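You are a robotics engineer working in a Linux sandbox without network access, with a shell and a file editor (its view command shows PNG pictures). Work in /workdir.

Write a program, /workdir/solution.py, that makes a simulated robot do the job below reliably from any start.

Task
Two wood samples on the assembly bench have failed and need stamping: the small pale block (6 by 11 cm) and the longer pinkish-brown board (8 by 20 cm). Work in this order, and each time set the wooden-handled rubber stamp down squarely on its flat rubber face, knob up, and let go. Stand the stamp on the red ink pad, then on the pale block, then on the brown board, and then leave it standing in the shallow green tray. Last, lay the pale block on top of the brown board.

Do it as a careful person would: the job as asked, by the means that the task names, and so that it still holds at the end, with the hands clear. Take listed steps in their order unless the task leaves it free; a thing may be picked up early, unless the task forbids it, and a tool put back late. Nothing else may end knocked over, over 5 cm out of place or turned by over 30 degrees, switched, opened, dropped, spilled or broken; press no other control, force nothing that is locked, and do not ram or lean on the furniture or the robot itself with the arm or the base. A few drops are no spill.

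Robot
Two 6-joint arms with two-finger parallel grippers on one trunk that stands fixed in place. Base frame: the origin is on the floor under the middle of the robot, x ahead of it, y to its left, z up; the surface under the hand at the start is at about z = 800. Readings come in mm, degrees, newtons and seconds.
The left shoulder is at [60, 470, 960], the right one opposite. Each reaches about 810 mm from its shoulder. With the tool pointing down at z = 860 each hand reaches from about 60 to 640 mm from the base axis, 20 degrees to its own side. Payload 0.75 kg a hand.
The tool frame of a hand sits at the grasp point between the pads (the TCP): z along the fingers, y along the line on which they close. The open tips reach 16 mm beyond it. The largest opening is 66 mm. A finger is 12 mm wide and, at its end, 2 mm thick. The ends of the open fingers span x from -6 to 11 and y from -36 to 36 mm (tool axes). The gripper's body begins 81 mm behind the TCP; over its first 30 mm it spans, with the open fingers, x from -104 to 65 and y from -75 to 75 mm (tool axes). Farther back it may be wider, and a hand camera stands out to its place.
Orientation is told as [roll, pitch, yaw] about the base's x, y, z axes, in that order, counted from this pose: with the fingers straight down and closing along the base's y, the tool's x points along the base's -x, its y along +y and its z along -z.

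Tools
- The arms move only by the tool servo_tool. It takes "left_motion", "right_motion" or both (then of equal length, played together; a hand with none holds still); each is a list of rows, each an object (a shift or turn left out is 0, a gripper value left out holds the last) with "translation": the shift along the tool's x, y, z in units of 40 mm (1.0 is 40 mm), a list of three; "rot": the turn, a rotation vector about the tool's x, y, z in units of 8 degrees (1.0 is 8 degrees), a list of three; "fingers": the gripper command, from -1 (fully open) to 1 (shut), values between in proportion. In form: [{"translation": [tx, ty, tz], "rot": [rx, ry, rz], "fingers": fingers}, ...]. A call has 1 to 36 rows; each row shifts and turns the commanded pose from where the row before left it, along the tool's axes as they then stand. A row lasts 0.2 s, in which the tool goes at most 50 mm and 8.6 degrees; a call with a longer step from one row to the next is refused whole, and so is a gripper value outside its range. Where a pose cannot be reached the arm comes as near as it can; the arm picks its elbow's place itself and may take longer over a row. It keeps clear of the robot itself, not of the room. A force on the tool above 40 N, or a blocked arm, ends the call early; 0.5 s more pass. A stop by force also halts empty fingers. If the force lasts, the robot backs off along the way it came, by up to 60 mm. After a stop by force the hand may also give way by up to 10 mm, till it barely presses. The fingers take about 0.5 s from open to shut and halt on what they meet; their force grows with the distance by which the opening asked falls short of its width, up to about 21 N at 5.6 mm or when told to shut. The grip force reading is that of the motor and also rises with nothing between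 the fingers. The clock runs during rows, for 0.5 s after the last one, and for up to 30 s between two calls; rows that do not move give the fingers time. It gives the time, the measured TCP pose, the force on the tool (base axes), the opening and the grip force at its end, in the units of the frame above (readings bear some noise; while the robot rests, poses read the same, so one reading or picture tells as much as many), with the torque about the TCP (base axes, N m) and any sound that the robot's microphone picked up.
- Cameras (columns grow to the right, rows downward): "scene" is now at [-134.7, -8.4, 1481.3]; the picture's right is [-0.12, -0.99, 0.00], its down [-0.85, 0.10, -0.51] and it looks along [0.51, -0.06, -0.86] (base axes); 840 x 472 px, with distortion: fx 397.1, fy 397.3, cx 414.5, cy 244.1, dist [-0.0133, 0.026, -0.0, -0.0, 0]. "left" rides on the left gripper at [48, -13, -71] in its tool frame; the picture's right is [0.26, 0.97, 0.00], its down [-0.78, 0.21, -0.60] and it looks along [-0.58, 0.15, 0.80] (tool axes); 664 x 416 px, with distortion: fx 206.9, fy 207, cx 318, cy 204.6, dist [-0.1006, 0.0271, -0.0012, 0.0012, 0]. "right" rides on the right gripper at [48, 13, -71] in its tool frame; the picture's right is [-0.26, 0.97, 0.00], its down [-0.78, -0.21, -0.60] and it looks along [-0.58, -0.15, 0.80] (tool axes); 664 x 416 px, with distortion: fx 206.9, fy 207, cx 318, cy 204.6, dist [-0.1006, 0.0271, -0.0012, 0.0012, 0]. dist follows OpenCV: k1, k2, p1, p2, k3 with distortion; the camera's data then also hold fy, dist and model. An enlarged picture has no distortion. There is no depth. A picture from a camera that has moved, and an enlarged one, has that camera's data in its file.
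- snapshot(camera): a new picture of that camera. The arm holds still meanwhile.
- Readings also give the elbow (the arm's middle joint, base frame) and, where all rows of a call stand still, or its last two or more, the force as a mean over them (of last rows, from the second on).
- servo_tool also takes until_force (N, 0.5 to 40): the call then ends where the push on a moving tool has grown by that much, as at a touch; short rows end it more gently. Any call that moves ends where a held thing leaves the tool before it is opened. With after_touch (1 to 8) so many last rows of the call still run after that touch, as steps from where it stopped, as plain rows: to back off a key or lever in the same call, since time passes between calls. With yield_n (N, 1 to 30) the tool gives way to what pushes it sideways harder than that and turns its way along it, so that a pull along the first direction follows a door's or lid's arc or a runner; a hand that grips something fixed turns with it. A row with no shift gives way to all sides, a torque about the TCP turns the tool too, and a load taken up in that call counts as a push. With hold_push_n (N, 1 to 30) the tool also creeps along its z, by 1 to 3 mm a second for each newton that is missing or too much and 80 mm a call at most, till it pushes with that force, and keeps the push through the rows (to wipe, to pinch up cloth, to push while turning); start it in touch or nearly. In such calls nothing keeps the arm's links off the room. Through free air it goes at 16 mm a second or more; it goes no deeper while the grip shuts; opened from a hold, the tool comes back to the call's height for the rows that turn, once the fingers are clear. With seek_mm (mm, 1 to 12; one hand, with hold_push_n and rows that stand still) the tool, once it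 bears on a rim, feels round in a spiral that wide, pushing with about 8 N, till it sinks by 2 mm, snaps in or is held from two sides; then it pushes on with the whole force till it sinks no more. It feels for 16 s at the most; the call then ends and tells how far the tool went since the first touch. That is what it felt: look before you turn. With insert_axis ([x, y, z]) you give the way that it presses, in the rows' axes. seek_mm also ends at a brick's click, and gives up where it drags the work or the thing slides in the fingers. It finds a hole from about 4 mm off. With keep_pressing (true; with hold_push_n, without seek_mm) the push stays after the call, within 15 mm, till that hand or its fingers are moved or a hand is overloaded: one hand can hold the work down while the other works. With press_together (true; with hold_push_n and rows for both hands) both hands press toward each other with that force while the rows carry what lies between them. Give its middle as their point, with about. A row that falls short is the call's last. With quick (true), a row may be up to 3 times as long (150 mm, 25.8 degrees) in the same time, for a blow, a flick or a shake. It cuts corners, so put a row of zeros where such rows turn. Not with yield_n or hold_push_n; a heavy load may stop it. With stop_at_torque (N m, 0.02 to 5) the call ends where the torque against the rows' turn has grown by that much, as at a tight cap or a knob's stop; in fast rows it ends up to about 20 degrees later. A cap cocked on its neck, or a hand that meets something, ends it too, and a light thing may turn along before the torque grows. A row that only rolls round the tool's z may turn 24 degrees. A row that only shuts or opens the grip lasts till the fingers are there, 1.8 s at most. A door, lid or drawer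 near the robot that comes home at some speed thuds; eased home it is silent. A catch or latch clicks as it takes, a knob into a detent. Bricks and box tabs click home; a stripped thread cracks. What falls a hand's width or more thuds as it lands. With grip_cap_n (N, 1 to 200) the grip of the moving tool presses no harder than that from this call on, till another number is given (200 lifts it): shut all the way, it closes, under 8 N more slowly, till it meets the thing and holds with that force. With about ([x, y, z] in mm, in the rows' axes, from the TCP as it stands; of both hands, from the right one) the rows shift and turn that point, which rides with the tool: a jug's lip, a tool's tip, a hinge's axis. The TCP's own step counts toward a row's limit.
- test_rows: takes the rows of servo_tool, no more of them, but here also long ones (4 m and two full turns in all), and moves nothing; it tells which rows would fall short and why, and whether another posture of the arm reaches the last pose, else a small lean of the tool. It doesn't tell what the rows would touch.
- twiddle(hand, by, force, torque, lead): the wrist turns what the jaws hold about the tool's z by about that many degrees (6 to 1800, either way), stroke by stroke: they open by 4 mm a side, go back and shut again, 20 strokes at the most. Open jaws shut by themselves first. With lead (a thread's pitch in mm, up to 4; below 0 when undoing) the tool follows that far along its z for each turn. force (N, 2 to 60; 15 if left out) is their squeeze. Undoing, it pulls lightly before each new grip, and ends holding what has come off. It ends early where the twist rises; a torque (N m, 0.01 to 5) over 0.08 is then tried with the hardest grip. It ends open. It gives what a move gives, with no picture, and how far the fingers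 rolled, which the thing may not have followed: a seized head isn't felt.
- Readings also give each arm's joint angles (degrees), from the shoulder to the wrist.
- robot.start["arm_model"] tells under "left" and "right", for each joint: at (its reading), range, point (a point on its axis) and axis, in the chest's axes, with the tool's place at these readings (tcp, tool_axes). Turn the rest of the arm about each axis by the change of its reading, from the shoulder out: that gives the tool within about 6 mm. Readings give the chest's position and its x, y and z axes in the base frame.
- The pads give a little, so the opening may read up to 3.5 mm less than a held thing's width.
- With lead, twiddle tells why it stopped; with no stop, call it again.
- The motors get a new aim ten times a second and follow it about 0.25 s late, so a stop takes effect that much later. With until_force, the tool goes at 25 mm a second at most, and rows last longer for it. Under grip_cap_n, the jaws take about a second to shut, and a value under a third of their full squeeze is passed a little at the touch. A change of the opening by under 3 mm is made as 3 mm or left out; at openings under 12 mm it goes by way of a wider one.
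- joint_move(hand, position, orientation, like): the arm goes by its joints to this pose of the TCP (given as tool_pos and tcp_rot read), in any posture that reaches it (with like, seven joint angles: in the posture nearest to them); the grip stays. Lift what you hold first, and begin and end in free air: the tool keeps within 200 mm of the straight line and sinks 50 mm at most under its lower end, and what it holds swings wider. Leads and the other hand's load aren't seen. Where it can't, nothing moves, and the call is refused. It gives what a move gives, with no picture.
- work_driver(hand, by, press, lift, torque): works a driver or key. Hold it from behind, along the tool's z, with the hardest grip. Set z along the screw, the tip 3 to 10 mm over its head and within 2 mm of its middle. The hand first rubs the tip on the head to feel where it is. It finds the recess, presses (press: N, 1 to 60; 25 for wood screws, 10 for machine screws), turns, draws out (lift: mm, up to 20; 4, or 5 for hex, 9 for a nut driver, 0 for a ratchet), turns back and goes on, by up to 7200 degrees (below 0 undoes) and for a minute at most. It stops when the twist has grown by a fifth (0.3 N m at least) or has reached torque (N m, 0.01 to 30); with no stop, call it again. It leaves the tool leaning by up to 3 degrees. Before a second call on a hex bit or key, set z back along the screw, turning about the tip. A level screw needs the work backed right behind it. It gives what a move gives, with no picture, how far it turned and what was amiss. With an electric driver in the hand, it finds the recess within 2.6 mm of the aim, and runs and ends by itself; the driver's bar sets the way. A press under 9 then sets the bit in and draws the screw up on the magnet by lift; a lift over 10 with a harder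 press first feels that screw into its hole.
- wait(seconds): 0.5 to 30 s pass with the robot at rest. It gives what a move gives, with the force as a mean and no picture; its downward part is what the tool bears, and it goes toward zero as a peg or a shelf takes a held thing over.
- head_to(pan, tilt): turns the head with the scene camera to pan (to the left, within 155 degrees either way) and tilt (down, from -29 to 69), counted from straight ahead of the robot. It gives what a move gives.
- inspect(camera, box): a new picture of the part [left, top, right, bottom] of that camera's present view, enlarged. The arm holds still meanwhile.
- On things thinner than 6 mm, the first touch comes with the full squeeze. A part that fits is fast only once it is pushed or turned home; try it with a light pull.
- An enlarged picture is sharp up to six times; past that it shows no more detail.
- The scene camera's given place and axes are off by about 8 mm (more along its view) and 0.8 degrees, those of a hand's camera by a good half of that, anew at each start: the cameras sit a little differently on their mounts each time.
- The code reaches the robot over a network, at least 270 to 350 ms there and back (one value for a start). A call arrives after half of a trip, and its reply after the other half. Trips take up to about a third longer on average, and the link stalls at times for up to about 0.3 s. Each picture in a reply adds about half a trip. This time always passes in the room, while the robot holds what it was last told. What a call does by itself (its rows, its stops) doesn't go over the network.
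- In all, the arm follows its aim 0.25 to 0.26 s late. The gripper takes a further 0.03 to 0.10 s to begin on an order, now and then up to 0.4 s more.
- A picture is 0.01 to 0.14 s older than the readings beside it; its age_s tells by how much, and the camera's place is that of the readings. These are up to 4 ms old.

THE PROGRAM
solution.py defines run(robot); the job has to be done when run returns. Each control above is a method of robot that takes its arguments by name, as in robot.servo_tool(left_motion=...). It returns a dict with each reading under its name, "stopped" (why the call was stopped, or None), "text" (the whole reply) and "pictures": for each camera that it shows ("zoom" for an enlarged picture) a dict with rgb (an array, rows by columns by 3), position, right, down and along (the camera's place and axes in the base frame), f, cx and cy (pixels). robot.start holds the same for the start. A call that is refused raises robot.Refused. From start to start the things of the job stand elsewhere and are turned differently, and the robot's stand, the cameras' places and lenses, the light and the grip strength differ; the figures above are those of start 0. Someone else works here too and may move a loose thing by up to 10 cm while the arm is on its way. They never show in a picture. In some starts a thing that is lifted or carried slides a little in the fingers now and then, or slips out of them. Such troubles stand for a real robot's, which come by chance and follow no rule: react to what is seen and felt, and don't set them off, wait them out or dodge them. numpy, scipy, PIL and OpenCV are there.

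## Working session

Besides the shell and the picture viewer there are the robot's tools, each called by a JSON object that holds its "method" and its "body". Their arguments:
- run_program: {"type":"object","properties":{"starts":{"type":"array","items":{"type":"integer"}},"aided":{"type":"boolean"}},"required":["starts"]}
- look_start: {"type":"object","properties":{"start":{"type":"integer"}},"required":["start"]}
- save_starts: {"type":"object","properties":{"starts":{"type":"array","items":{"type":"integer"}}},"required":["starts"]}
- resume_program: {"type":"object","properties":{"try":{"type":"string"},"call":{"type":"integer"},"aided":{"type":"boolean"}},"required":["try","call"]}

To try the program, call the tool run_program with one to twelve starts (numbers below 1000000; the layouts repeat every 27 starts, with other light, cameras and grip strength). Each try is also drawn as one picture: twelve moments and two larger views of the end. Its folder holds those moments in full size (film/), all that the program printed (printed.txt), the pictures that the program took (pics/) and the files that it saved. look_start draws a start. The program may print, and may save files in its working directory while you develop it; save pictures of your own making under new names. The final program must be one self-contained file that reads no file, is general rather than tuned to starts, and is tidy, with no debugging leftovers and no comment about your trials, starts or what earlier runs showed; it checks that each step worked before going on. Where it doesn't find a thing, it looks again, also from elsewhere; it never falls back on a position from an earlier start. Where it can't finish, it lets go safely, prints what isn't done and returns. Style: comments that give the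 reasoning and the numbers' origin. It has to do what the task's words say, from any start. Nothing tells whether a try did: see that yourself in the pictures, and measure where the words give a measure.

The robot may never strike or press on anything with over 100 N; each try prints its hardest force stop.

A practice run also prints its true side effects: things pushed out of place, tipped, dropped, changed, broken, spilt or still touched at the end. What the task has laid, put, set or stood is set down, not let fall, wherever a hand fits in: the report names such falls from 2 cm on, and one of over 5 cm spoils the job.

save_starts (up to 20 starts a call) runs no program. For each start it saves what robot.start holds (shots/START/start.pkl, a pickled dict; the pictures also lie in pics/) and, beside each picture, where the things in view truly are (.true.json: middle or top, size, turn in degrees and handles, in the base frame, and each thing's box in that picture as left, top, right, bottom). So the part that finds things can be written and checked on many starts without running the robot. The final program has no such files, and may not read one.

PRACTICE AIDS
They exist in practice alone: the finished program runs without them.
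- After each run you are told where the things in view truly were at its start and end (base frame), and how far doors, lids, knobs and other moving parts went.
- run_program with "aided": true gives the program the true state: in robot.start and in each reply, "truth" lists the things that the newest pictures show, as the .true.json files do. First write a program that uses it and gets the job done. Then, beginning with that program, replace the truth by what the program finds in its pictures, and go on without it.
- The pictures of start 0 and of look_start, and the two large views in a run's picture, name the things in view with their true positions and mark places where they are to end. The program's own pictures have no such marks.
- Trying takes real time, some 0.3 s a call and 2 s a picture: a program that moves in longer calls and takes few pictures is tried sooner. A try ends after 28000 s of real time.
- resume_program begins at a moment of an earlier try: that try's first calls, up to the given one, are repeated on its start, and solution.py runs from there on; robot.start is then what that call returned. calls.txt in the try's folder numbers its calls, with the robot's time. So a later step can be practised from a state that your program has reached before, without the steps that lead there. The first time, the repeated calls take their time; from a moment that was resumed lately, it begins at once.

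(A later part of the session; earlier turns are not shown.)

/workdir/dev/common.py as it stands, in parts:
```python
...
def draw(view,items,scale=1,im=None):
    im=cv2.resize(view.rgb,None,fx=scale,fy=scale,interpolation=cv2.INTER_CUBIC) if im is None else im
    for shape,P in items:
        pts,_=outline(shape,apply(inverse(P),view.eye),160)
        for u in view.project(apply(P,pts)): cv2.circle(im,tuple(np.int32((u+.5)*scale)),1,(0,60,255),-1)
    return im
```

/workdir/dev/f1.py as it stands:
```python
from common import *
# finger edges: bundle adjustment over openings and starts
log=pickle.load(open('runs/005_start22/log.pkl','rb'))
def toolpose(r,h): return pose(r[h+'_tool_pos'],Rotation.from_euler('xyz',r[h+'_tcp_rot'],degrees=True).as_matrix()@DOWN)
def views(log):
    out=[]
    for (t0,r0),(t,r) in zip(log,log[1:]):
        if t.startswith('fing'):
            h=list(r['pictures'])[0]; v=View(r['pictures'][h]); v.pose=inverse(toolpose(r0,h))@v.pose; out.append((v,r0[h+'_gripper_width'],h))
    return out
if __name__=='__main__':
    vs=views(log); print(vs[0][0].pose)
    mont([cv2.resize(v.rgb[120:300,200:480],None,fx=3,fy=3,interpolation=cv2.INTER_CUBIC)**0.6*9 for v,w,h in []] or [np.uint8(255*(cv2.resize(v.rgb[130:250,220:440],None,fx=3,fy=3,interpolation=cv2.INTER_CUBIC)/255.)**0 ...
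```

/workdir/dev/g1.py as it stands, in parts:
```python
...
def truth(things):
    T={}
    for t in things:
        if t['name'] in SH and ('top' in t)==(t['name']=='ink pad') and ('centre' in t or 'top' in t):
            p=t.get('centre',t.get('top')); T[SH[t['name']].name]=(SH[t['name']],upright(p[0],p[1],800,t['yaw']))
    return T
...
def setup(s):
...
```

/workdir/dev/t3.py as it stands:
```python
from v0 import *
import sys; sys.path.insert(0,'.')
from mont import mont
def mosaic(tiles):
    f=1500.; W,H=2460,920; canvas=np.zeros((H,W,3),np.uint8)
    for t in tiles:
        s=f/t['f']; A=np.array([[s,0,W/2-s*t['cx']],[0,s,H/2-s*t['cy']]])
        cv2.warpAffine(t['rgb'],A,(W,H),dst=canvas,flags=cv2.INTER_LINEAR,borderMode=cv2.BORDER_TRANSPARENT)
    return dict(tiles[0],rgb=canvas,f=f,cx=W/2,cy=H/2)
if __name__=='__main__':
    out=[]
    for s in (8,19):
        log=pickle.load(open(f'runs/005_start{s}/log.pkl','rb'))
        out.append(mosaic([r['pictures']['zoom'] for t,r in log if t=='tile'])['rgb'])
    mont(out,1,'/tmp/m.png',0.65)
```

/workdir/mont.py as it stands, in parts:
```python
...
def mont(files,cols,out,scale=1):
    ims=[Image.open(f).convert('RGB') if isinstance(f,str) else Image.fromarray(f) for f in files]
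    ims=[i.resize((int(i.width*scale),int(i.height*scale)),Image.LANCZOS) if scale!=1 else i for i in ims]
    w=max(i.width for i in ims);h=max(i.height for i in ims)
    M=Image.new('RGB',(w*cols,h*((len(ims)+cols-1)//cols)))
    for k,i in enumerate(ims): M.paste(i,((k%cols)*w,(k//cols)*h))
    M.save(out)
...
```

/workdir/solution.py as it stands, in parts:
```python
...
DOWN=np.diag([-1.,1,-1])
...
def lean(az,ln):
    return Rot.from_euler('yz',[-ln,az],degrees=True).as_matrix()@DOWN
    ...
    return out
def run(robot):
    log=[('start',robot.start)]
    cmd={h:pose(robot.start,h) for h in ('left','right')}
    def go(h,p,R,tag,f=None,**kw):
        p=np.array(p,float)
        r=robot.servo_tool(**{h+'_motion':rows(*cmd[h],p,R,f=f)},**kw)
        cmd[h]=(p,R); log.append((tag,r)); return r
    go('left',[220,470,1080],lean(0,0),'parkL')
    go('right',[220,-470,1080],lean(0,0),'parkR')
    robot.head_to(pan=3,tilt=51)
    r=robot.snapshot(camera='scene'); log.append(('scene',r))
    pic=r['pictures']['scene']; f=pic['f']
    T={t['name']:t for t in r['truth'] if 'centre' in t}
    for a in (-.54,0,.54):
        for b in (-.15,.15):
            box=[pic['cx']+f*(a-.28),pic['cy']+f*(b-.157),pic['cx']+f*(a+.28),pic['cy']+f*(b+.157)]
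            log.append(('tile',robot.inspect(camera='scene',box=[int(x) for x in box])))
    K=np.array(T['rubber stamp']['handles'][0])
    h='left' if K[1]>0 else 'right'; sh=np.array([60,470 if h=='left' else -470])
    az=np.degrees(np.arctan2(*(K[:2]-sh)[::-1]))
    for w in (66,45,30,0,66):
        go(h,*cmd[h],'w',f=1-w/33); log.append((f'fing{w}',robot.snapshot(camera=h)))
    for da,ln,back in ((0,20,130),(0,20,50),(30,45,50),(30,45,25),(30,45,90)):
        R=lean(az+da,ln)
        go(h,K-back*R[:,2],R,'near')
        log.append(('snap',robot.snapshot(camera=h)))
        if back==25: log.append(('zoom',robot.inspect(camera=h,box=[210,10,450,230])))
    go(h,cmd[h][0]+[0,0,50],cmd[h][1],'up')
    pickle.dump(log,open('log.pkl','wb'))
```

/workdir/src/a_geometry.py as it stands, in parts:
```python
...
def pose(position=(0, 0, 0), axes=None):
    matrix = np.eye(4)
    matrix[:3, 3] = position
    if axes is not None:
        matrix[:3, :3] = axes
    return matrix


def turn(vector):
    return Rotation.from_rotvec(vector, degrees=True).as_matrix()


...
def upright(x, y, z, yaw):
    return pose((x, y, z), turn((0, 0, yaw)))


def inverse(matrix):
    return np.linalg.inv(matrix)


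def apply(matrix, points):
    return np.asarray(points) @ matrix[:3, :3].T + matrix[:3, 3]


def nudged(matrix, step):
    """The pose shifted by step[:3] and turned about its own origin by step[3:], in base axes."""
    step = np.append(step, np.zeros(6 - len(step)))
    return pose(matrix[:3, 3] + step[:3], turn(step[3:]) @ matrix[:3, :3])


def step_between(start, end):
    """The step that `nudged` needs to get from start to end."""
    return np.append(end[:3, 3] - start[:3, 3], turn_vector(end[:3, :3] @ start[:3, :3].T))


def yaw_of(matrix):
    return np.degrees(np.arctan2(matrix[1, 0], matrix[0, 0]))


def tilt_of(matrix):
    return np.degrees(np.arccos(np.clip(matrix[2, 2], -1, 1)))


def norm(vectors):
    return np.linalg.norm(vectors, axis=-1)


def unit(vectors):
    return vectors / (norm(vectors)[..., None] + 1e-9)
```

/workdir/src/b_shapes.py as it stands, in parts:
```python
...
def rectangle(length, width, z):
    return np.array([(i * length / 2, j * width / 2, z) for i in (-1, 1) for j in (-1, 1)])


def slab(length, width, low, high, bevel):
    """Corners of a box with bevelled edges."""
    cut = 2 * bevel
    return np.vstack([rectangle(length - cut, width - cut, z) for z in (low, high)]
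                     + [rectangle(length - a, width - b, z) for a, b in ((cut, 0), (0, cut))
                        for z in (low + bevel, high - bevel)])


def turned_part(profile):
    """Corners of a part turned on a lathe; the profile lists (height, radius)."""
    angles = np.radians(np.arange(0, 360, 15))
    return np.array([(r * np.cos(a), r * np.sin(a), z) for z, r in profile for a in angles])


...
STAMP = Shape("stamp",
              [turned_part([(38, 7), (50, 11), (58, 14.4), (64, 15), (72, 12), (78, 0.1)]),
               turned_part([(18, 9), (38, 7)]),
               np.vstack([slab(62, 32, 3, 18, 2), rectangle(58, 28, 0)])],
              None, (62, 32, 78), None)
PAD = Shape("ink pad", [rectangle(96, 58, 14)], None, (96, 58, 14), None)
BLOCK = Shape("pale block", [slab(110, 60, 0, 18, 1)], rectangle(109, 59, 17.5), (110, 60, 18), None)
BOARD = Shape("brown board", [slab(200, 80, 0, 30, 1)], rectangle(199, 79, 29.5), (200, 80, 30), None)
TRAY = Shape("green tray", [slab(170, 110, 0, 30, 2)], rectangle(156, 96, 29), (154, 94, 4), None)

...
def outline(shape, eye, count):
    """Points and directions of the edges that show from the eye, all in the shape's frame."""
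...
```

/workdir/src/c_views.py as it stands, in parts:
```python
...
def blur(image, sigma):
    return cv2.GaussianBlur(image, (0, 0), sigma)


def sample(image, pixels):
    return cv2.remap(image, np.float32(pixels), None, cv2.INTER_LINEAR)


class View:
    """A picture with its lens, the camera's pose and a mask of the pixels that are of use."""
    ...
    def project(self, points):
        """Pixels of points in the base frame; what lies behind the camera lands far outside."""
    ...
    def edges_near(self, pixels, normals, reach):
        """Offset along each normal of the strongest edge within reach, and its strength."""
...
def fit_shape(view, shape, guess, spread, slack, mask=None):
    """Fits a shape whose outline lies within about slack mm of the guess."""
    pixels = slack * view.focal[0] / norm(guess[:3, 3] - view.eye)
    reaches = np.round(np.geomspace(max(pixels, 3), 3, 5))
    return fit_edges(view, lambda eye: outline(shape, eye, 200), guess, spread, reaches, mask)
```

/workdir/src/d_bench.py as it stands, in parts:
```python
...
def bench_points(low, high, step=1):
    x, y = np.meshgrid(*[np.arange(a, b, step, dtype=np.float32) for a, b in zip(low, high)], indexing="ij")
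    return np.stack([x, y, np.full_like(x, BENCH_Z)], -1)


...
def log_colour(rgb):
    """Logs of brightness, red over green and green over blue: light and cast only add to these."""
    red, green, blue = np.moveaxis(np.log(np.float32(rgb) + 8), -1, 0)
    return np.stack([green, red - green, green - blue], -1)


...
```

View /tmp/m.png

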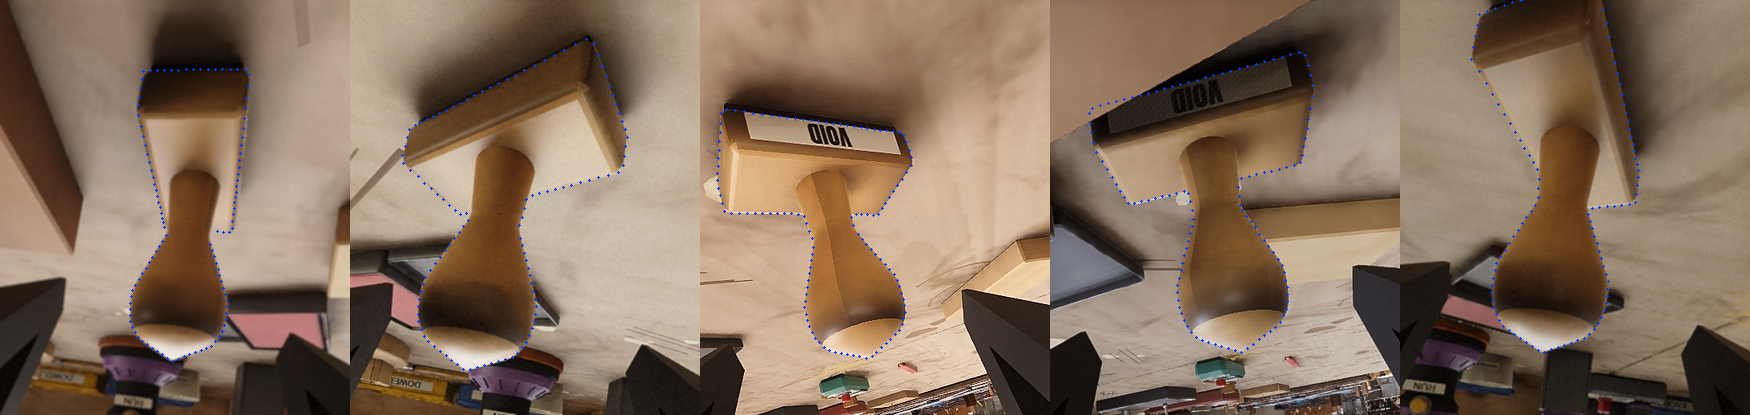

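```bash
cd /workdir; python3 - <<'E'
s=open('src/b_shapes.py').read()
s=s.replace("""[turned_part([(38, 7), (50, 11), (58, 14.4), (64, 15), (72, 12), (78, 0.1)]),
               turned_part([(18, 9), (38, 7)]),
               np.vstack([slab(62, 32, 3, 18, 2), rectangle(58, 28, 0)])]""","""[turned_part([(34.5, 7.2), (56, 15.8), (62, 16), (67, 15.1), (71.2, 12.5), (78, 0.1)]),
               turned_part([(15.5, 8.7), (34.5, 7.2)]),
               np.vstack([slab(62, 30, 1.5, 15.5, 1.5), rectangle(59, 27, 0)])]""").replace("(62, 32, 78)","(62, 30, 78)")
open('src/b_shapes.py','w').write(s)
E
cat > dev/c1.py <<'E'
from g1 import *
spots={'stamp':[(0,0,74),(0,0,62),(0,0,50)],'ink pad':[(0,0,14)],'pale block':[(0,0,18),(25,0,18),(-25,0,18)],'brown board':[(0,0,30),(60,0,30),(-60,0,30)],'green tray':[(0,0,4),(30,0,4),(-30,0,4)]}
res={n:[] for n in spots}; bench=[]
for s in range(40):
    d=pickle.load(open(f'shots/{s}/start.pkl','rb')); v=View(d['pictures']['scene'])
    T=truth(json.load(open(f'shots/{s}/pics/000_scene.true.json'))['things'])
    L=log_colour(blur(v.rgb,1)); px=v.project(bench_points((260,-400),(700,500),10)); c=sample(L,px).reshape(-1,3); c=c[c[:,0]>np.percentile(c[:,0],90)-.6]; ref=np.median(c,0); bench.append(np.r_[ref,np.percentile(abs(c-ref),85,axis=0)])
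    for n,(sh,P) in T.items():
        f=max((fit_shape(v,sh,nudged(P,g),np.array([8,8,.01,.01,.01,2]),8) for g in itertools.product((-10,0,10),(-10,0,10),(0,))),key=lambda f:f.support)
        if f.support>.65: res[n].append(np.median(sample(L,v.project(apply(f.pose,spots[n]))[None])[0],0)-ref)
print(np.percentile(bench,[0,50,100],axis=0))
for n,r in res.items(): print(n,len(r)); print(np.percentile(r,[0,10,50,90,100],axis=0).T)
E
time python3 dev/c1.py
```

```text
[[4.96 0.02 0.04 0.13 0.04 0.04]
 [5.14 0.11 0.16 0.18 0.07 0.07]
 [5.33 0.19 0.23 0.22 0.1  0.12]]
stamp 37
[[-0.57 -0.31 -0.16 -0.04  0.01]
 [ 0.07  0.09  0.12  0.16  0.26]
 [ 0.06  0.18  0.22  0.29  0.38]]
ink pad 37
[[-1.9  -0.88 -0.8  -0.71  0.04]
 [ 0.01  0.67  0.79  0.85  0.92]
 [-0.16 -0.12 -0.09 -0.06 -0.01]]
pale block 38
[[ 0.11  0.14  0.18  0.23  0.26]
 [-0.04 -0.03 -0.01  0.    0.01]
 [-0.02  0.    0.03  0.05  0.07]]
brown board 39
[[-0.19 -0.16 -0.09 -0.04  0.  ]
 [ 0.07  0.07  0.09  0.11  0.12]
 [ 0.03  0.03  0.06  0.09  0.11]]
green tray 29
[[-1.76 -0.16 -0.04  0.05  0.09]
 [-0.61 -0.48 -0.38 -0.3   0.03]
 [-0.07  0.06  0.14  0.24  0.3 ]]
real	0m23.296s
user	0m22.973s
sys	0m0.196s
```

```bash
cd /workdir; python3 - <<'E'
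s=open('src/b_shapes.py').read()
s=s.replace("None, (62, 30, 78), None)","None, (62, 30, 78), (-0.16, 0.12, 0.22))")
s=s.replace("(96, 58, 14), None)","(96, 58, 14), (-0.8, 0.79, -0.09))").replace("(110, 60, 18), None)","(110, 60, 18), (0.18, -0.01, 0.03))")
s=s.replace("(200, 80, 30), None)","(200, 80, 30), (-0.09, 0.09, 0.06))").replace("(154, 94, 4), None)","(154, 94, 4), (-0.04, -0.38, 0.14))")
open('src/b_shapes.py','w').write(s)
E
cat > src/e_search.py <<'E'

# ---------------------------------------------------------------------------
# Searching a picture for a shape
# ---------------------------------------------------------------------------

WORK_AREA = np.array([(190, -520), (740, 560)])  # all of the bench that the hands can reach
DIRECTIONS = 12


def edge_maps(view, mask, scale):
    """For each of several directions, how near a pixel is to an edge that runs across it (0 to 1)."""
    small = blur(cv2.resize(view.lab, None, fx=scale, fy=scale, interpolation=cv2.INTER_AREA), 0.8)
    dx, dy = (cv2.Sobel(small, cv2.CV_32F, *order, scale=1 / 8) for order in ((1, 0), (0, 1)))
    angles = np.arange(DIRECTIONS) * np.pi / DIRECTIONS
    slopes = np.float32([norm(dx * np.cos(angle) + dy * np.sin(angle)) for angle in angles])
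    across = np.clip((slopes - 1.5 * np.roll(slopes, DIRECTIONS // 2, 0)) / (2 * EDGE_STRENGTH), 0, 1)
    maps = np.array([cv2.dilate(layer, np.ones((5, 5), np.uint8)) for layer in across])
    # What can't be seen speaks neither for a place nor against it.
    maps[:, cv2.resize(mask, small.shape[1::-1], interpolation=cv2.INTER_NEAREST) == 0] = 0.3
    return np.pad(maps, ((0, 0), (1, 1), (1, 1)), constant_values=0.3)


def has_tint(view, shape, points):
    """Whether the picture has about the shape's colour at these points.

    The colour is taken relative to the bench's, which rids it of the light and the camera's cast.
    """
    smooth = blur(view.rgb, 2)
    bench = log_colour(sample(smooth, view.project(bench_points(*WORK_AREA, 10)))).reshape(-1, 3)
    usual = np.median(bench[bench[:, 0] > np.percentile(bench[:, 0], 90) - 0.6], axis=0)
    pixels = view.project(points)
    colours = np.vstack([sample(smooth, chunk[None])[0] for chunk in np.array_split(pixels, 8) if len(chunk)])
    leeway = np.array([0.22, 0.07, 0.09]) + 0.5 * np.abs(shape.tint)
    return np.all(np.abs(log_colour(colours) - usual - shape.tint) < leeway, axis=-1)


def search(view, shape, spots, rest, mask, spread, keep=6):
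    """The best fits of a shape that rests at one of these spots, turned any way about the vertical.

    rest is its pose relative to the spot, before that turn.
    """
    if not len(spots):
        return []
    distance = np.median(norm(spots - view.eye))
    scale = min(1.0, distance / view.focal[0] / 1.3)  # 1.3 mm a pixel: edges count within 3 mm
    maps = edge_maps(view, mask, scale)
    last = np.array(maps.shape[:0:-1]) - 1
    # Upright, every shape looks the same after half a turn. A step moves its ends by 5 mm.
    extent = norm(apply(rest, np.vstack(shape.parts))[:, :2]).max()
    yaws = np.arange(0, 180 if tilt_of(rest) < 1 else 360, np.degrees(5 / extent))
    # Spots close together show the same edges, so they share one outline.
    _, groups = np.unique(np.floor(spots[:, :2] / (0.25 * distance)), axis=0, return_inverse=True)
    trials = []
    for group in range(groups.max() + 1):
        members = spots[groups == group]
        middle = members.mean(0)
        for yaw in yaws:
            placed = upright(*middle, yaw) @ rest
            points, directions = outline(shape, apply(inverse(placed), view.eye), 40)
            points = apply(placed, points)
            normals = view.normals(points, directions @ placed[:3, :3].T)
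            layers = np.int32(np.round(np.arctan2(*normals.T[::-1]) * DIRECTIONS / np.pi)) % DIRECTIONS
            pixels = view.project(points + (members - middle)[:, None])
            columns, rows = np.moveaxis(np.int32(np.clip((pixels + 0.5) * scale + 1, 0, last)), -1, 0)
            scores = maps[layers, rows, columns].mean(1)
            trials.append((scores.max(), upright(*members[scores.argmax()], yaw) @ rest))
    picked = []
    for _, trial in sorted(trials, key=lambda pair: -pair[0]):
        steps = [step_between(other, trial) for other in picked]
        if all(norm(step[:3]) > 8 or norm(step[3:]) > 15 for step in steps):
            picked.append(trial)
        if len(picked) == keep:
            break
    return sorted((fit_shape(view, shape, trial, spread, 4, mask) for trial in picked), key=merit, reverse=True)


def merit(fit):
    return fit.support * np.sqrt(fit.seen)

E
cat > dev/e1.py <<'E'
from g1 import *
FLAT=np.array([6,6,.01,.01,.01,6])
def find_all(v):
    out={}
    G=bench_points(*WORK_AREA,4).reshape(-1,3)
    for sh in (PAD,TRAY,BOARD,BLOCK,STAMP):
        t0=time.time(); k=has_tint(v,sh,G+[0,0,62 if sh is STAMP else sh.size[2]])
        fs=search(v,sh,G[k],np.eye(4),v.clear,FLAT); out[sh.name]=(fs,k.mean(),time.time()-t0)
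    return out
if __name__=='__main__':
  for s in (1,8,12,19,22):
    log=pickle.load(open(f'runs/005_start{s}/log.pkl','rb'))
    v=View(mosaic([r['pictures']['zoom'] for t,r in log if t=='tile']))
    T=truth(json.load(open(f'shots/{s}/pics/000_scene.true.json'))['things'])
    for n,(fs,k,t) in find_all(v).items():
        others=[f for f in fs if norm(f.pose[:2,3]-fs[0].pose[:2,3])>8]
        print(s,n,'gate %.2f t %.1f'%(k,t),'best %.2f'%merit(fs[0]),'next %.2f'%(merit(others[0]) if others else 0),fs[0].pose[:2,3]-T[n][1][:2,3],round((yaw_of(fs[0].pose)-yaw_of(T[n][1])+90)%180-90,1))
E
time python3 dev/e1.py
```

```text
1 ink pad gate 0.01 t 0.5 best 0.43 next 0.34 [-19.8  -11.33] 88.5
1 green tray gate 0.02 t 0.6 best 0.58 next 0.47 [16.83 16.92] 1.5
1 brown board gate 0.62 t 6.3 best 0.94 next 0.84 [16.48 16.63] 0.8
1 pale block gate 0.60 t 3.7 best 1.00 next 0.67 [14.06 17.53] 0.8
1 stamp gate 0.21 t 1.1 best 0.79 next 0.52 [15.14 17.25] 1.4
8 ink pad gate 0.01 t 0.3 best 0.51 next 0.35 [ 6.13 12.38] 0.8
8 green tray gate 0.02 t 0.5 best 0.46 next 0.40 [ 7.8  10.87] 0.3
8 brown board gate 0.62 t 6.7 best 0.86 next 0.32 [7.66 5.16] 1.0
8 pale block gate 0.62 t 3.9 best 0.92 next 0.42 [ 5.7  11.88] 0.4
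8 stamp gate 0.27 t 1.1 best 0.76 next 0.35 [8.69 9.8 ] 1.8
12 ink pad gate 0.01 t 0.4 best 0.57 next 0.43 [-10.91  -2.38] -2.1
12 green tray gate 0.02 t 0.6 best 0.48 next 0.42 [-7.72 -3.29] -1.3
12 brown board gate 0.60 t 6.4 best 0.90 next 0.68 [-7.02 -3.42] 0.4
12 pale block gate 0.63 t 4.1 best 0.87 next 0.54 [-7.08 -4.47] 0.1
12 stamp gate 0.26 t 1.2 best 0.87 next 0.36 [-5.87 -3.81] 1.3
19 ink pad gate 0.01 t 0.3 best 0.81 next 0.53 [-24.09  -0.82] 0.1
19 green tray gate 0.02 t 0.6 best 0.71 next 0.40 [-24.75   1.49] 0.2
19 brown board gate 0.64 t 7.0 best 0.49 next 0.46 [ 174.19 -323.17] 89.7
19 pale block gate 0.60 t 3.8 best 0.63 next 0.44 [-17.16  -6.56] -0.2
19 stamp gate 0.21 t 1.1 best 0.57 next 0.48 [-15.65  -2.66] 1.8
22 ink pad gate 0.01 t 0.4 best 0.51 next 0.41 [-9.44  7.92] 1.1
22 green tray gate 0.02 t 0.6 best 0.61 next 0.28 [-4.97 11.15] 0.3
22 brown board gate 0.67 t 6.6 best 0.79 next 0.57 [-3.99  5.62] 0.2
22 pale block gate 0.60 t 3.2 best 0.95 next 0.49 [-6.62  6.18] 0.3
22 stamp gate 0.24 t 0.9 best 0.70 next 0.38 [-5.08  7.11] -0.3
real	1m2.515s
user	1m2.464s
sys	0m0.603s
```

```bash
cd /workdir; cat > dev/p1.py <<'E'
from e1 import *
out=[]
for s in (8,12):
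    log,sv,M,B,mounts=setup(s)
    T=truth(json.load(open(f'shots/{s}/pics/000_scene.true.json'))['things'])
    G=bench_points(*WORK_AREA,4).reshape(-1,3)
    for sh in (PAD,TRAY):
        k=has_tint(sv,sh,G+[0,0,sh.size[2]]); f=search(sv,sh,G[k],np.eye(4),sv.clear,FLAT)[0]
        u=np.int32(sv.project(f.pose[:3,3])*3); im=draw(sv,[(sh,f.pose)],3)
        out.append(im[max(0,u[1]-440):u[1]+310,u[0]-430:u[0]+430])
mont(out,2,'/tmp/m.png',0.9)
E
python3 dev/p1.py >/dev/null
```

```text
(no output)
```

View /tmp/m.png

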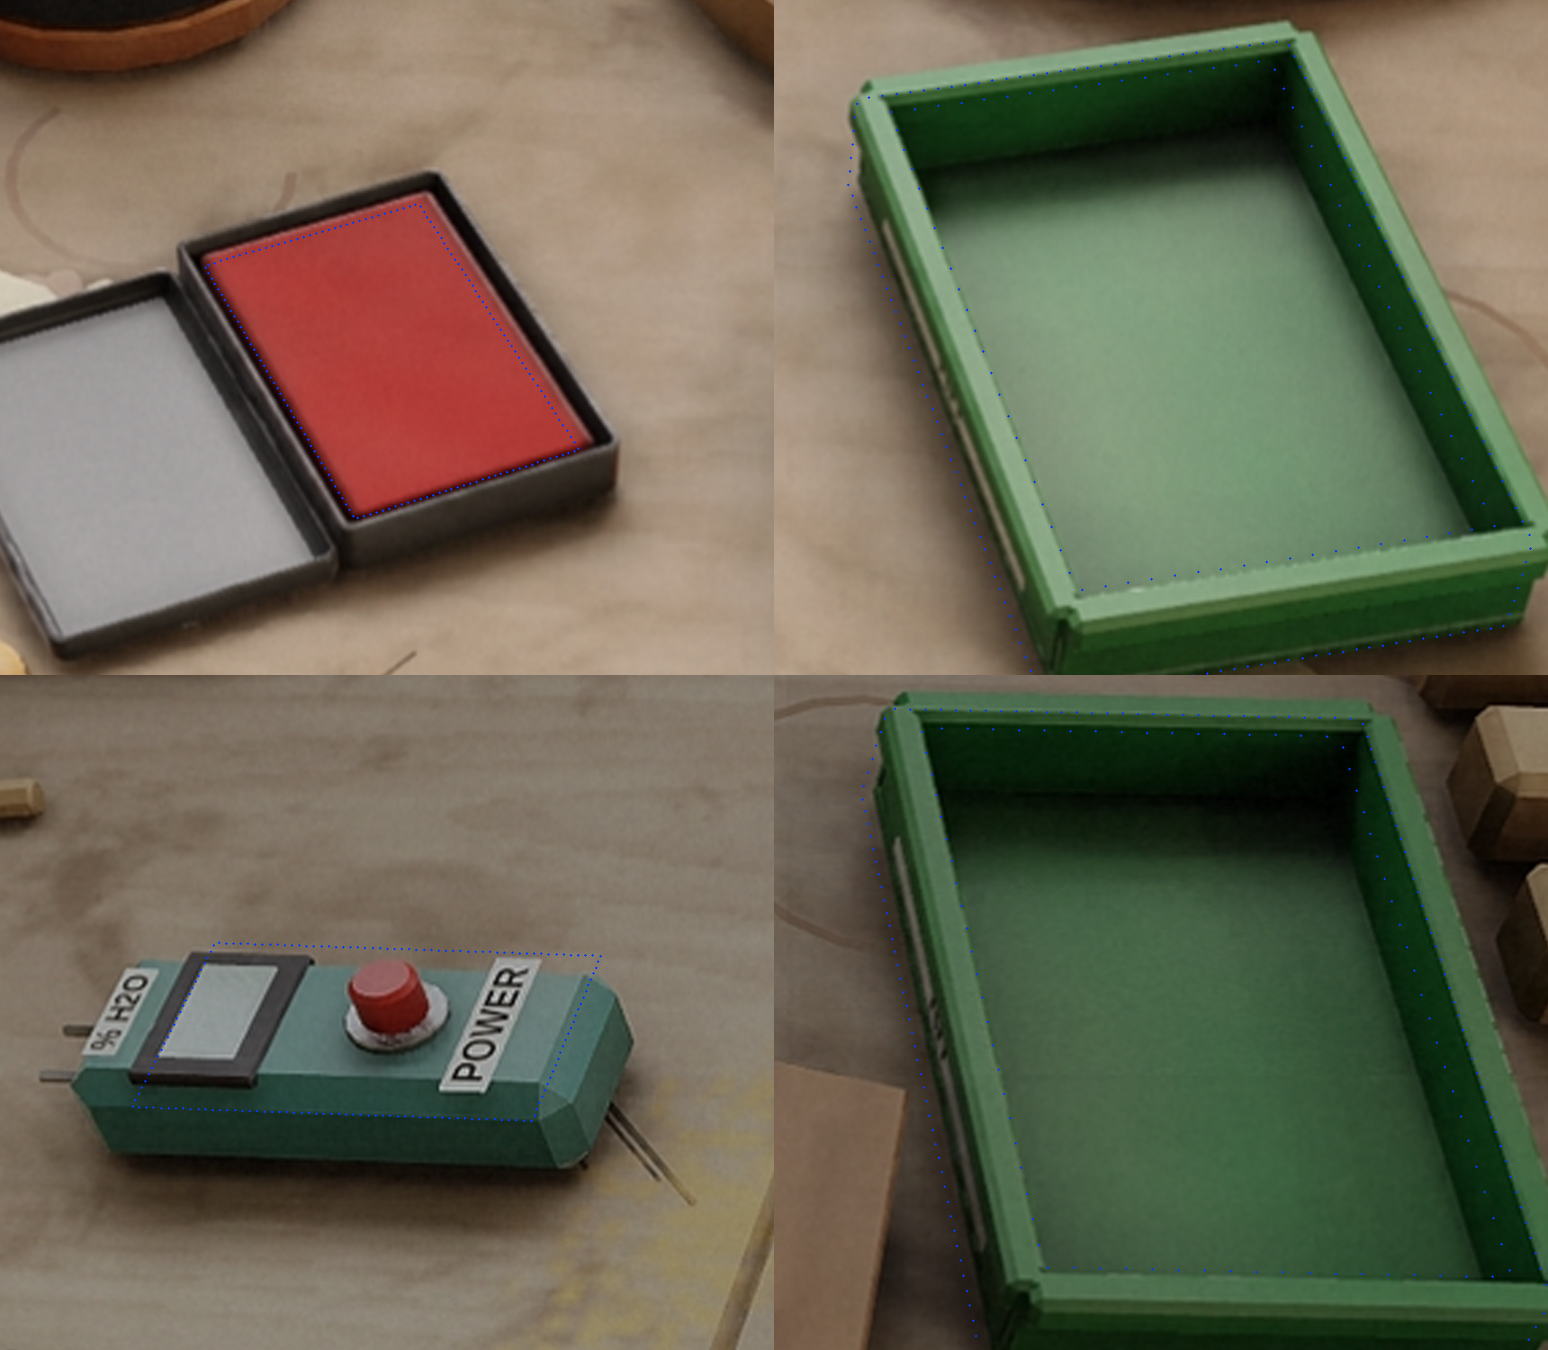

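```bash
cd /workdir; cat > dev/p2.py <<'E'
from e1 import *
from scipy.spatial import cKDTree
def fitdims(make,m,data,rounds=4):
    n=len(m)
    for it in range(rounds):
        obs=[]
        for v,P in data:
            p,d=outline(make(m),apply(inverse(P),v.eye),300); p=apply(P,p); u=v.project(p); nn=v.normals(p,d@P[:3,:3].T); o,s=v.edges_near(u,nn,4 if it<2 else 3); k=s>1.5
            obs.append((u+o[:,None]*nn)[k])
        def res(x):
            out=[];sh=make(x[:n])
            for i,((v,P),U) in enumerate(zip(data,obs)):
                a=x[n+3*i:n+3+3*i]; P=nudged(P,[a[0],a[1],0,0,0,a[2]]); p,d=outline(sh,apply(inverse(P),v.eye),600); p=apply(P,p); u=v.project(p); nn=v.normals(p,d@P[:3,:3].T)
                j=cKDTree(u).query(U)[1]; out.append(np.sum((U-u[j])*nn[j],-1))
            return np.concatenate(out+[(x[:n]-m)*.5])
        x0=np.r_[m,np.zeros(3*len(data))]; r=res(x0); J=np.stack([(res(x0+.05*e)-r)/.05 for e in np.eye(len(x0))],1); J[abs(J)>30]=0
        dx=np.zeros(len(x0))
        for k in range(8):
            w=1/(1+((r+J@dx)/0.8)**2); dx=-np.linalg.solve((J.T*w)@J+np.eye(len(x0))*.1,(J.T*w)@r)
        m=m+dx[:n]
        for i,d in enumerate(data): a=dx[n+3*i:n+3+3*i]; d[1]=nudged(d[1],[a[0],a[1],0,0,0,a[2]])
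    print(m,np.median(abs(r+J@dx)))
    return m
if __name__=='__main__':
    if not os.path.exists('/tmp/cal.pkl'):
        cal={}
        for s in (1,8,12,19,22):
            log,sv,M,B,mounts=setup(s); T=truth(json.load(open(f'shots/{s}/pics/000_scene.true.json'))['things'])
            off=np.mean([step_between(T[n][1],M[n][1]) for n in ('pale block','brown board')],0)
            cal[s]=(sv.__dict__,{n:nudged(P,off*[1,1,0,0,0,1]) for n,(sh,P) in T.items()})
        pickle.dump(cal,open('/tmp/cal.pkl','wb'))
    cal=pickle.load(open('/tmp/cal.pkl','rb')); ims=[]
    for name,make,m in (('ink pad',lambda m:PAD._replace(parts=[slab(m[0],m[1],0,m[2],1)],face=rectangle(m[3],m[4],14)),np.array([110,72,16,100,62.])),
        ('green tray',lambda m:TRAY._replace(parts=[np.vstack([slab(m[0],m[1],22,m[2],1.5),rectangle(m[3],m[4],0)])],face=rectangle(m[5],m[6],28.5)),np.array([176,116,30,168,108,158,98.]))):
        data=[]
        for s,(d,T) in cal.items():
            v=View.__new__(View); v.__dict__.update(d)
            data.append([v,max((fit_shape(v,make(m),nudged(T[name],g),FLAT,3) for g in itertools.product((-6,-3,0,3,6),(-6,-3,0,3,6),(0,))),key=merit).pose])
        m=fitdims(make,m,data); print([round(fit_shape(v,make(m),P,FLAT,2).support,2) for v,P in data])
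        for v,P in data[:3]:
            u=np.int32(v.project(P[:3,3])*1.5); ims.append(draw(v,[(make(m),P)],1.5)[max(0,u[1]-200):u[1]+170,u[0]-250:u[0]+250])
    mont(ims,3,'/tmp/m.png')
E
python3 dev/p2.py | tail -4
```

```text
[108.35  69.84  16.84  99.23  62.17] 0.251459321438629
[np.float64(0.93), np.float64(0.95), np.float64(0.98), np.float64(0.74), np.float64(0.81)]
[178.08 116.56  31.16 165.96 107.06 159.79 102.72] 0.3322957436686019
[np.float64(0.77), np.float64(0.76), np.float64(0.9), np.float64(0.91), np.float64(0.65)]
```

View /tmp/m.png

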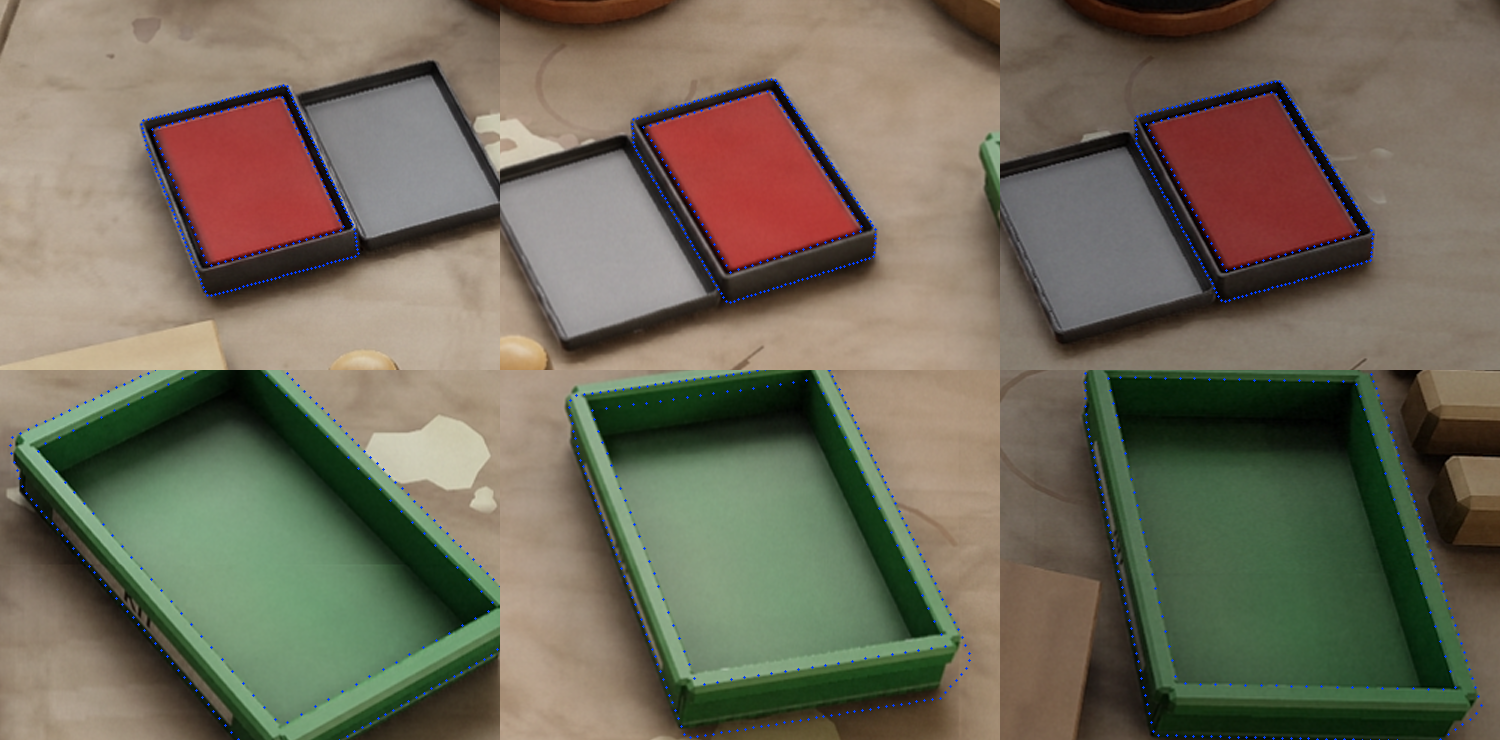

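```bash
cd /workdir; python3 - <<'E'
s=open('dev/p2.py').read()
s=s.replace("np.array([176,116,30,168,108,158,98.])","np.array([177,117,31,167,107,161,101.])").replace("(-6,-3,0,3,6),(-6,-3,0,3,6)","(-9,-6,-3,0,3,6,9),(-6,-3,0,3,6)").replace("FLAT,3) for","FLAT,2) for")
s=s.replace("print([round(","print([P[:2,3]-cal[s][1][name][:2,3] for s,(v,P) in zip(cal,data)]); print([round(")
open('dev/p2.py','w').write(s)
E
python3 dev/p2.py | tail -6
```

```text
[108.31  69.81  16.87  99.23  62.16] 0.25386014773574905
[array([-1.41,  2.59]), array([1.3 , 3.58]), array([-1.4 ,  2.08]), array([-0.61,  3.4 ]), array([-0.01,  2.39])]
[np.float64(0.93), np.float64(0.95), np.float64(0.98), np.float64(0.75), np.float64(0.81)]
[178.21 116.53  30.93 168.4  107.53 159.85 102.46] 0.3315679767933734
[array([0.13, 3.36]), array([3.92, 1.46]), array([2.78, 0.38]), array([-0.08, -0.93]), array([ 3.77, -1.12])]
[np.float64(0.76), np.float64(0.92), np.float64(0.85), np.float64(0.9), np.float64(0.66)]
```

```bash
cd /workdir; python3 - <<'E'
s=open('src/b_shapes.py').read()
s=s.replace('[rectangle(96, 58, 14)], None,','[slab(108.5, 70, 0, 16.8, 1)], rectangle(99, 62, 14),')
s=s.replace('[slab(170, 110, 0, 30, 2)], rectangle(156, 96, 29),','[np.vstack([slab(178, 116.5, 22, 31, 1.5), rectangle(168, 107.5, 0)])],\n             rectangle(160, 102, 28.5),')
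open('src/b_shapes.py','w').write(s)
s=open('solution.py').read().split('def run(robot):')[0]
s+='''def run(robot):
    np.set_printoptions(precision=1,suppress=True)
    cmd={h:pose(robot.start,h) for h in ('left','right')}
    def go(h,p,R,f=None,**kw):
        p=np.array(p,float)
        r=robot.servo_tool(**{h+'_motion':rows(*cmd[h],p,R,f=f)},**kw)
        cmd[h]=(p,R); return r
    go('right',[220,-470,1080],lean(0,0))
    h='left'; az=-35
    A=Rot.from_euler('z',az,degrees=True).as_matrix()
    for P0,ln in (([560,120,930],35),([340,274,930],10)):
        go(h,P0,lean(az,ln))
        for k in range(3):
            out=[];F=[]
            for d in [2]*5+[-2]*8+[2]*3:
                r=go(h,cmd[h][0]+d*A[:,k],cmd[h][1]); out.append((pose(r,h)[0]-cmd[h][0])@A); F.append(np.array(r[h+'_ft_force'])@A)
            print('axis',k); print(np.array(out).T); print('F',np.array(F)[:,k])
        out=[]
        for i in range(4):
            r=robot.wait(seconds=3); out.append((pose(r,h)[0]-cmd[h][0])@A)
        print('creep',np.array(out).T.tolist().__repr__()[:0],np.array(out).T)
'''
open('solution.py','w').write(s)
E
```

```text
(no output)
```

{"method": "run_program", "body": {"starts": [7], "aided": true}}

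```text
start 7: the program ran to its end; ended at 136 s after 107 calls; force stops 0; side effects: none; picture: runs/006_start7/film.png
truly, at the start (base frame, mm): rubber stamp middle [426.0, 241.0, 839.0], turned 146.0 degrees; ink pad top [543.0, 251.0, 814.0], turned -175.0 degrees; ash test piece middle [260.0, 383.0, 809.0], turned -150.0 degrees; walnut sample board middle [288.0, 130.0, 815.0], turned -88.0 degrees; kit tray top [601.0, 56.0, 804.0], turned -169.0 degrees; stool leg middle [500.0, -470.0, 814.0], turned -90.0 degrees; stool leg middle [550.0, -470.0, 814.0], turned -90.0 degrees; stool leg middle [600.0, -470.0, 814.0], turned -90.0 degrees; ink pad middle [546.0, 215.0, 808.0], turned -175.0 degrees; carpenter pencil middle [475.0, 577.0, 803.0], turned -92.0 degrees; pencilled panel middle [590.0, -720.0, 808.0], turned 0.0 degrees
truly, at the end (base frame, mm): rubber stamp middle [426.0, 241.0, 839.0], turned 146.0 degrees; ink pad top [543.0, 251.0, 814.0], turned -175.0 degrees; ash test piece middle [260.0, 383.0, 809.0], turned -150.0 degrees; walnut sample board middle [288.0, 130.0, 815.0], turned -88.0 degrees; kit tray top [601.0, 56.0, 804.0], turned -169.0 degrees; ink pad middle [546.0, 215.0, 808.0], turned -175.0 degrees; abrasives drawer middle [390.0, 95.0, 668.0], slid to 0.0 (shut 0.0, open 312.0); carpenter pencil middle [475.0, 577.0, 803.0], turned -92.0 degrees; kit tray middle [601.0, 56.0, 815.0], turned -169.0 degrees; stool leg middle [500.0, -470.0, 814.0], turned -90.0 degrees; stool leg middle [550.0, -470.0, 814.0], turned -90.0 degrees; palm sander run button middle [738.0, 90.0, 900.0], slid to -0.0 (shut 0.0, open 5.0); bits drawer middle [390.0, 625.0, 668.0], slid to 0.0 (shut 0.0, open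 312.0); clamps drawer middle [390.0, -435.0, 668.0], slid to 0.0 (shut 0.0, open 312.0)
truly, parts that move: palm sander run button slides from 0 (shut) to 5 (open) mm: -0 at the start, -0 to -0 on the way, -0 at the end; palm sander pad turns from 0 (shut) to 360 (open) degrees: 0 at the start, 0 to 0 on the way, 0 at the end; cordless driver trigger slides from 0 (shut) to 5 (open) mm: -0 at the start, -0 to -0 on the way, -0 at the end; cordless driver direction slider slides from 0 (shut) to 12 (open) mm: -0 at the start, -0 to -0 on the way, -0 at the end; bits drawer slides from 0 (shut) to 312 (open) mm: 0 at the start, 0 to 0 on the way, 0 at the end; abrasives drawer slides from 0 (shut) to 312 (open) mm: 0 at the start, 0 to 0 on the way, 0 at the end; clamps drawer slides from 0 (shut) to 312 (open) mm: 0 at the start, 0 to 0 on the way, 0 at the end
axis 0
[[ -2.3  -1.6  -2.1  -2.9  -2.1   0.    1.3   0.8   0.8   0.9   0.1   0.7
    0.1  -2.3  -3.   -2.7]
 [  2.5   2.5   2.3   1.8   1.9   1.8   1.7   1.5   1.6   1.4   1.6   1.5
    1.7   1.7   1.4   1.4]
 [ -2.2  -1.3  -1.   -0.9  -1.3  -1.2  -2.4  -7.4 -11.2 -14.1 -19.1 -21.3
  -21.4 -21.1 -18.2 -14.6]]
F [-22.2 -21.9 -22.8 -22.7 -22.8   0.5   9.9  14.2  16.7  19.7  23.3  24.3
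  23.9   2.   -7.6 -10.9]
axis 1
[[ -2.6  -2.5  -2.3  -2.1  -2.2  -2.1  -1.8  -1.5  -1.3  -1.4  -1.2  -1.4
   -1.3  -1.3  -1.2  -1. ]
 [ -0.8  -0.6  -1.    0.1  -0.9   1.5   2.1   1.9   2.8   2.8   2.1   2.4
    3.    0.9  -0.9  -1.8]
 [-13.9 -13.6 -13.3 -13.1 -12.7 -12.4 -12.2 -12.  -11.5 -11.1 -10.9 -11.
  -10.4 -10.3 -10.2 -10.1]]
F [-1.6 -0.4 -0.6 -1.3 -1.4  0.3 -0.1  0.2  0.6  0.3  0.5  0.9  0.4 -0.5
 -0.6 -0.8]
axis 2
[[ -1.5  -1.9  -1.9  -1.9  -2.3  -2.1  -1.7  -0.6   0.    0.6   1.    1.1
    0.7   0.7   0.1  -0.4]
 [ -1.   -0.8  -0.8  -0.7  -0.6  -0.6  -0.6  -0.4  -0.4  -0.2  -0.2  -0.1
   -0.3  -0.3  -0.2  -0.1]
 [-12.6 -14.6 -15.6 -16.6 -18.5 -16.1 -13.3 -10.7  -8.2  -6.1  -4.2  -2.1
   -1.6  -3.8  -6.2  -8.6]]
F [-4.8 -5.1 -5.3 -4.8 -7.  -2.6 -2.6  0.8  1.6  3.1  3.8  3.3  4.7  0.8
 -1.1 -1.7]
creep  [[-0.5 -0.6 -0.7 -0.8]
 [-0.1  0.   0.1  0.2]
 [-8.7 -8.7 -8.6 -8.5]]
axis 0
[[ 0.2 -1.6 -3.1 -1.8 -3.  -0.7  1.2  2.3  1.5  1.8  1.2  1.5  1.9 -0.3
  -2.3 -3.1]
 [ 1.7  1.5  1.6  1.6  1.4  1.3  1.2  1.7  1.3  1.4  1.4  1.4  1.5  1.5
   1.4  1.3]
 [-4.5 -4.3 -3.4 -0.8  0.7  0.9  0.8 -0.3 -3.  -4.7 -5.8 -4.7 -4.2 -4.2
  -4.1 -3.2]]
F [  2.6  -2.4  -8.3 -11.4 -13.9  -5.6   4.   10.1  12.8  14.1  15.6  15.5
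  14.9  10.1  -2.7  -8.2]
axis 1
[[-3.  -2.4 -2.2 -1.8 -1.8 -1.6 -1.3 -1.4 -0.9 -1.1 -1.1 -0.7 -0.8 -0.7
  -0.5 -0.4]
 [ 0.3  0.2  0.3 -0.1  0.2  2.3  2.   1.3  1.6  2.1  2.   2.6  2.6  0.2
   0.1 -0. ]
 [-2.9 -2.6 -2.4 -2.2 -1.9 -1.7 -1.6 -1.4 -1.4 -1.5 -1.3 -1.1 -0.8 -0.7
  -0.8 -0.8]]
F [-1.1 -0.8 -1.7 -1.6 -1.7  1.4  0.5  0.6  1.6  1.6  0.7  0.5 -0.1 -0.9
 -1.4  0.7]
axis 2
[[-1.3 -2.6 -2.8 -2.5 -3.  -2.7 -2.2 -0.4  0.7  1.9  2.6  2.5  2.1  1.9
   1.  -0. ]
 [ 0.5  0.5  0.6  0.7  0.8  1.1  1.2  1.2  1.2  1.3  1.   1.3  1.1  1.1
   1.2  1.1]
 [-2.8 -4.7 -6.3 -6.6 -8.3 -6.2 -4.  -1.4  0.7  2.7  4.5  5.4  5.8  3.5
   1.3 -0.9]]
F [-4.6 -6.5 -7.4 -7.7 -9.1 -4.3 -2.5  0.   2.1  5.1  5.8  7.4  6.9  4.
  1.1 -1.1]
creep  [[ 0.1  0.1  0.2  0.2]
 [ 1.1  1.2  1.3  1.3]
 [-0.8 -0.7 -0.6 -0.6]]
```

```bash
cd /workdir; cat > src/f_kinematics.py <<'E'

# ---------------------------------------------------------------------------
# The arm's joints
# ---------------------------------------------------------------------------

class Kinematics:
    """Poses of the tool from the six joint angles, and back; all methods take batches."""

    def __init__(self, start, side):
        model = start["arm_model"][side]
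        self.moving = [k for k, (low, high) in enumerate(model["range"]) if high > low]
        chest = pose(start["chest position"], np.transpose(start["chest axes"]))
        self.home, self.limits = (np.array(model[key])[self.moving] for key in ("at", "range"))
        self.points = apply(chest, np.array(model["point"])[self.moving])
        self.axes = unit(np.array(model["axis"])[self.moving] @ chest[:3, :3].T)
        self.tool = chest @ pose(model["tcp"], Rotation.from_matrix(np.transpose(model["tool_axes"])).as_matrix())

    def forward(self, angles):
        """The tool's poses, and their Jacobians (mm and degrees for each degree of a joint)."""
        angles = np.atleast_2d(angles)
        chain = np.tile(np.eye(4), (len(angles), 1, 1))
        axes, points = [], []
        for axis, point, angle in zip(self.axes, self.points, (angles - self.home).T):
            axes.append(chain[:, :3, :3] @ axis)
            points.append(chain[:, :3, :3] @ point + chain[:, :3, 3])
            joint = np.tile(np.eye(4), (len(angles), 1, 1))
            joint[:, :3, :3] = turn(np.outer(angle, axis))
            joint[:, :3, 3] = point - joint[:, :3, :3] @ point
            chain = chain @ joint
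        tools, axes = chain @ self.tool, np.array(axes)
        sweeps = np.radians(np.cross(axes, tools[:, :3, 3] - np.array(points)))
        return tools, np.concatenate([sweeps, axes], -1).transpose(1, 2, 0)

E
cat > dev/exp_j.py <<'E'
def toolpose(r,h): return pose(r[h+'_tool_pos'],Rotation.from_euler('xyz',r[h+'_tcp_rot'],degrees=True).as_matrix()@DOWN)
def run(robot):
    np.set_printoptions(precision=2,suppress=True,linewidth=150)
    cmd={h:toolpose(robot.start,h) for h in ('left','right')}
    def go(h,goal,n=None):
        s=step_between(cmd[h],goal); n=n or int(max(1,np.ceil(norm(s[:3])/30),np.ceil(norm(s[3:])/6))); rows=[]
        for i in range(n):
            a=nudged(cmd[h],s*i/n); rows.append({'translation':list(s[:3]/n@a[:3,:3]/40),'rot':list(s[3:]/n@a[:3,:3]/8)})
        r=robot.servo_tool(**{h+'_motion':rows}); cmd[h]=goal; return r
    L=lambda p,az,ln: pose(p,turn((0,0,az))@turn((0,-ln,0))@DOWN)
    go('right',L([220,-470,1080],0,0))
    for h,sg in (('left',1),('right',-1)):
        K=Kinematics(robot.start,h)
        for P in (L([560,120*sg,980],-35*sg,35),L([340,274*sg,950],-35*sg,10)):
            r=go(h,P); q=np.array(r[h+'_joint angles'])[K.moving]; T,J=K.forward(q); print(h,'q',q,'model',step_between(T[0],toolpose(r,h)))
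            base=K.forward(q)[0][0]; out=[]
            for k,n in ((3,3),(3.3,1),(3.6,1),(-3,6),(-3.3,1),(-3.6,1),(3,1)):
                dq=k*np.array([1,.8,-1.2,1,1,1]); r=go(h,nudged(P,step_between(base,K.forward(q+dq)[0][0])),n)
                J=K.forward(np.array(r[h+'_joint angles'])[K.moving])[1][0]
                out.append(np.linalg.solve(J,step_between(toolpose(r,h),cmd[h])))
            o=np.array(out); print(' c',(o[1:3].mean(0)-o[4:6].mean(0))/2,'g',(o[1:3].mean(0)+o[4:6].mean(0))/2)
            if h=='left' and P[0,3]>500: print(o)
        go(h,L([220,470*sg,1080],0,0))
E
cat src/a_*.py src/f_*.py dev/exp_j.py > solution.py
```

```text
(no output)
```

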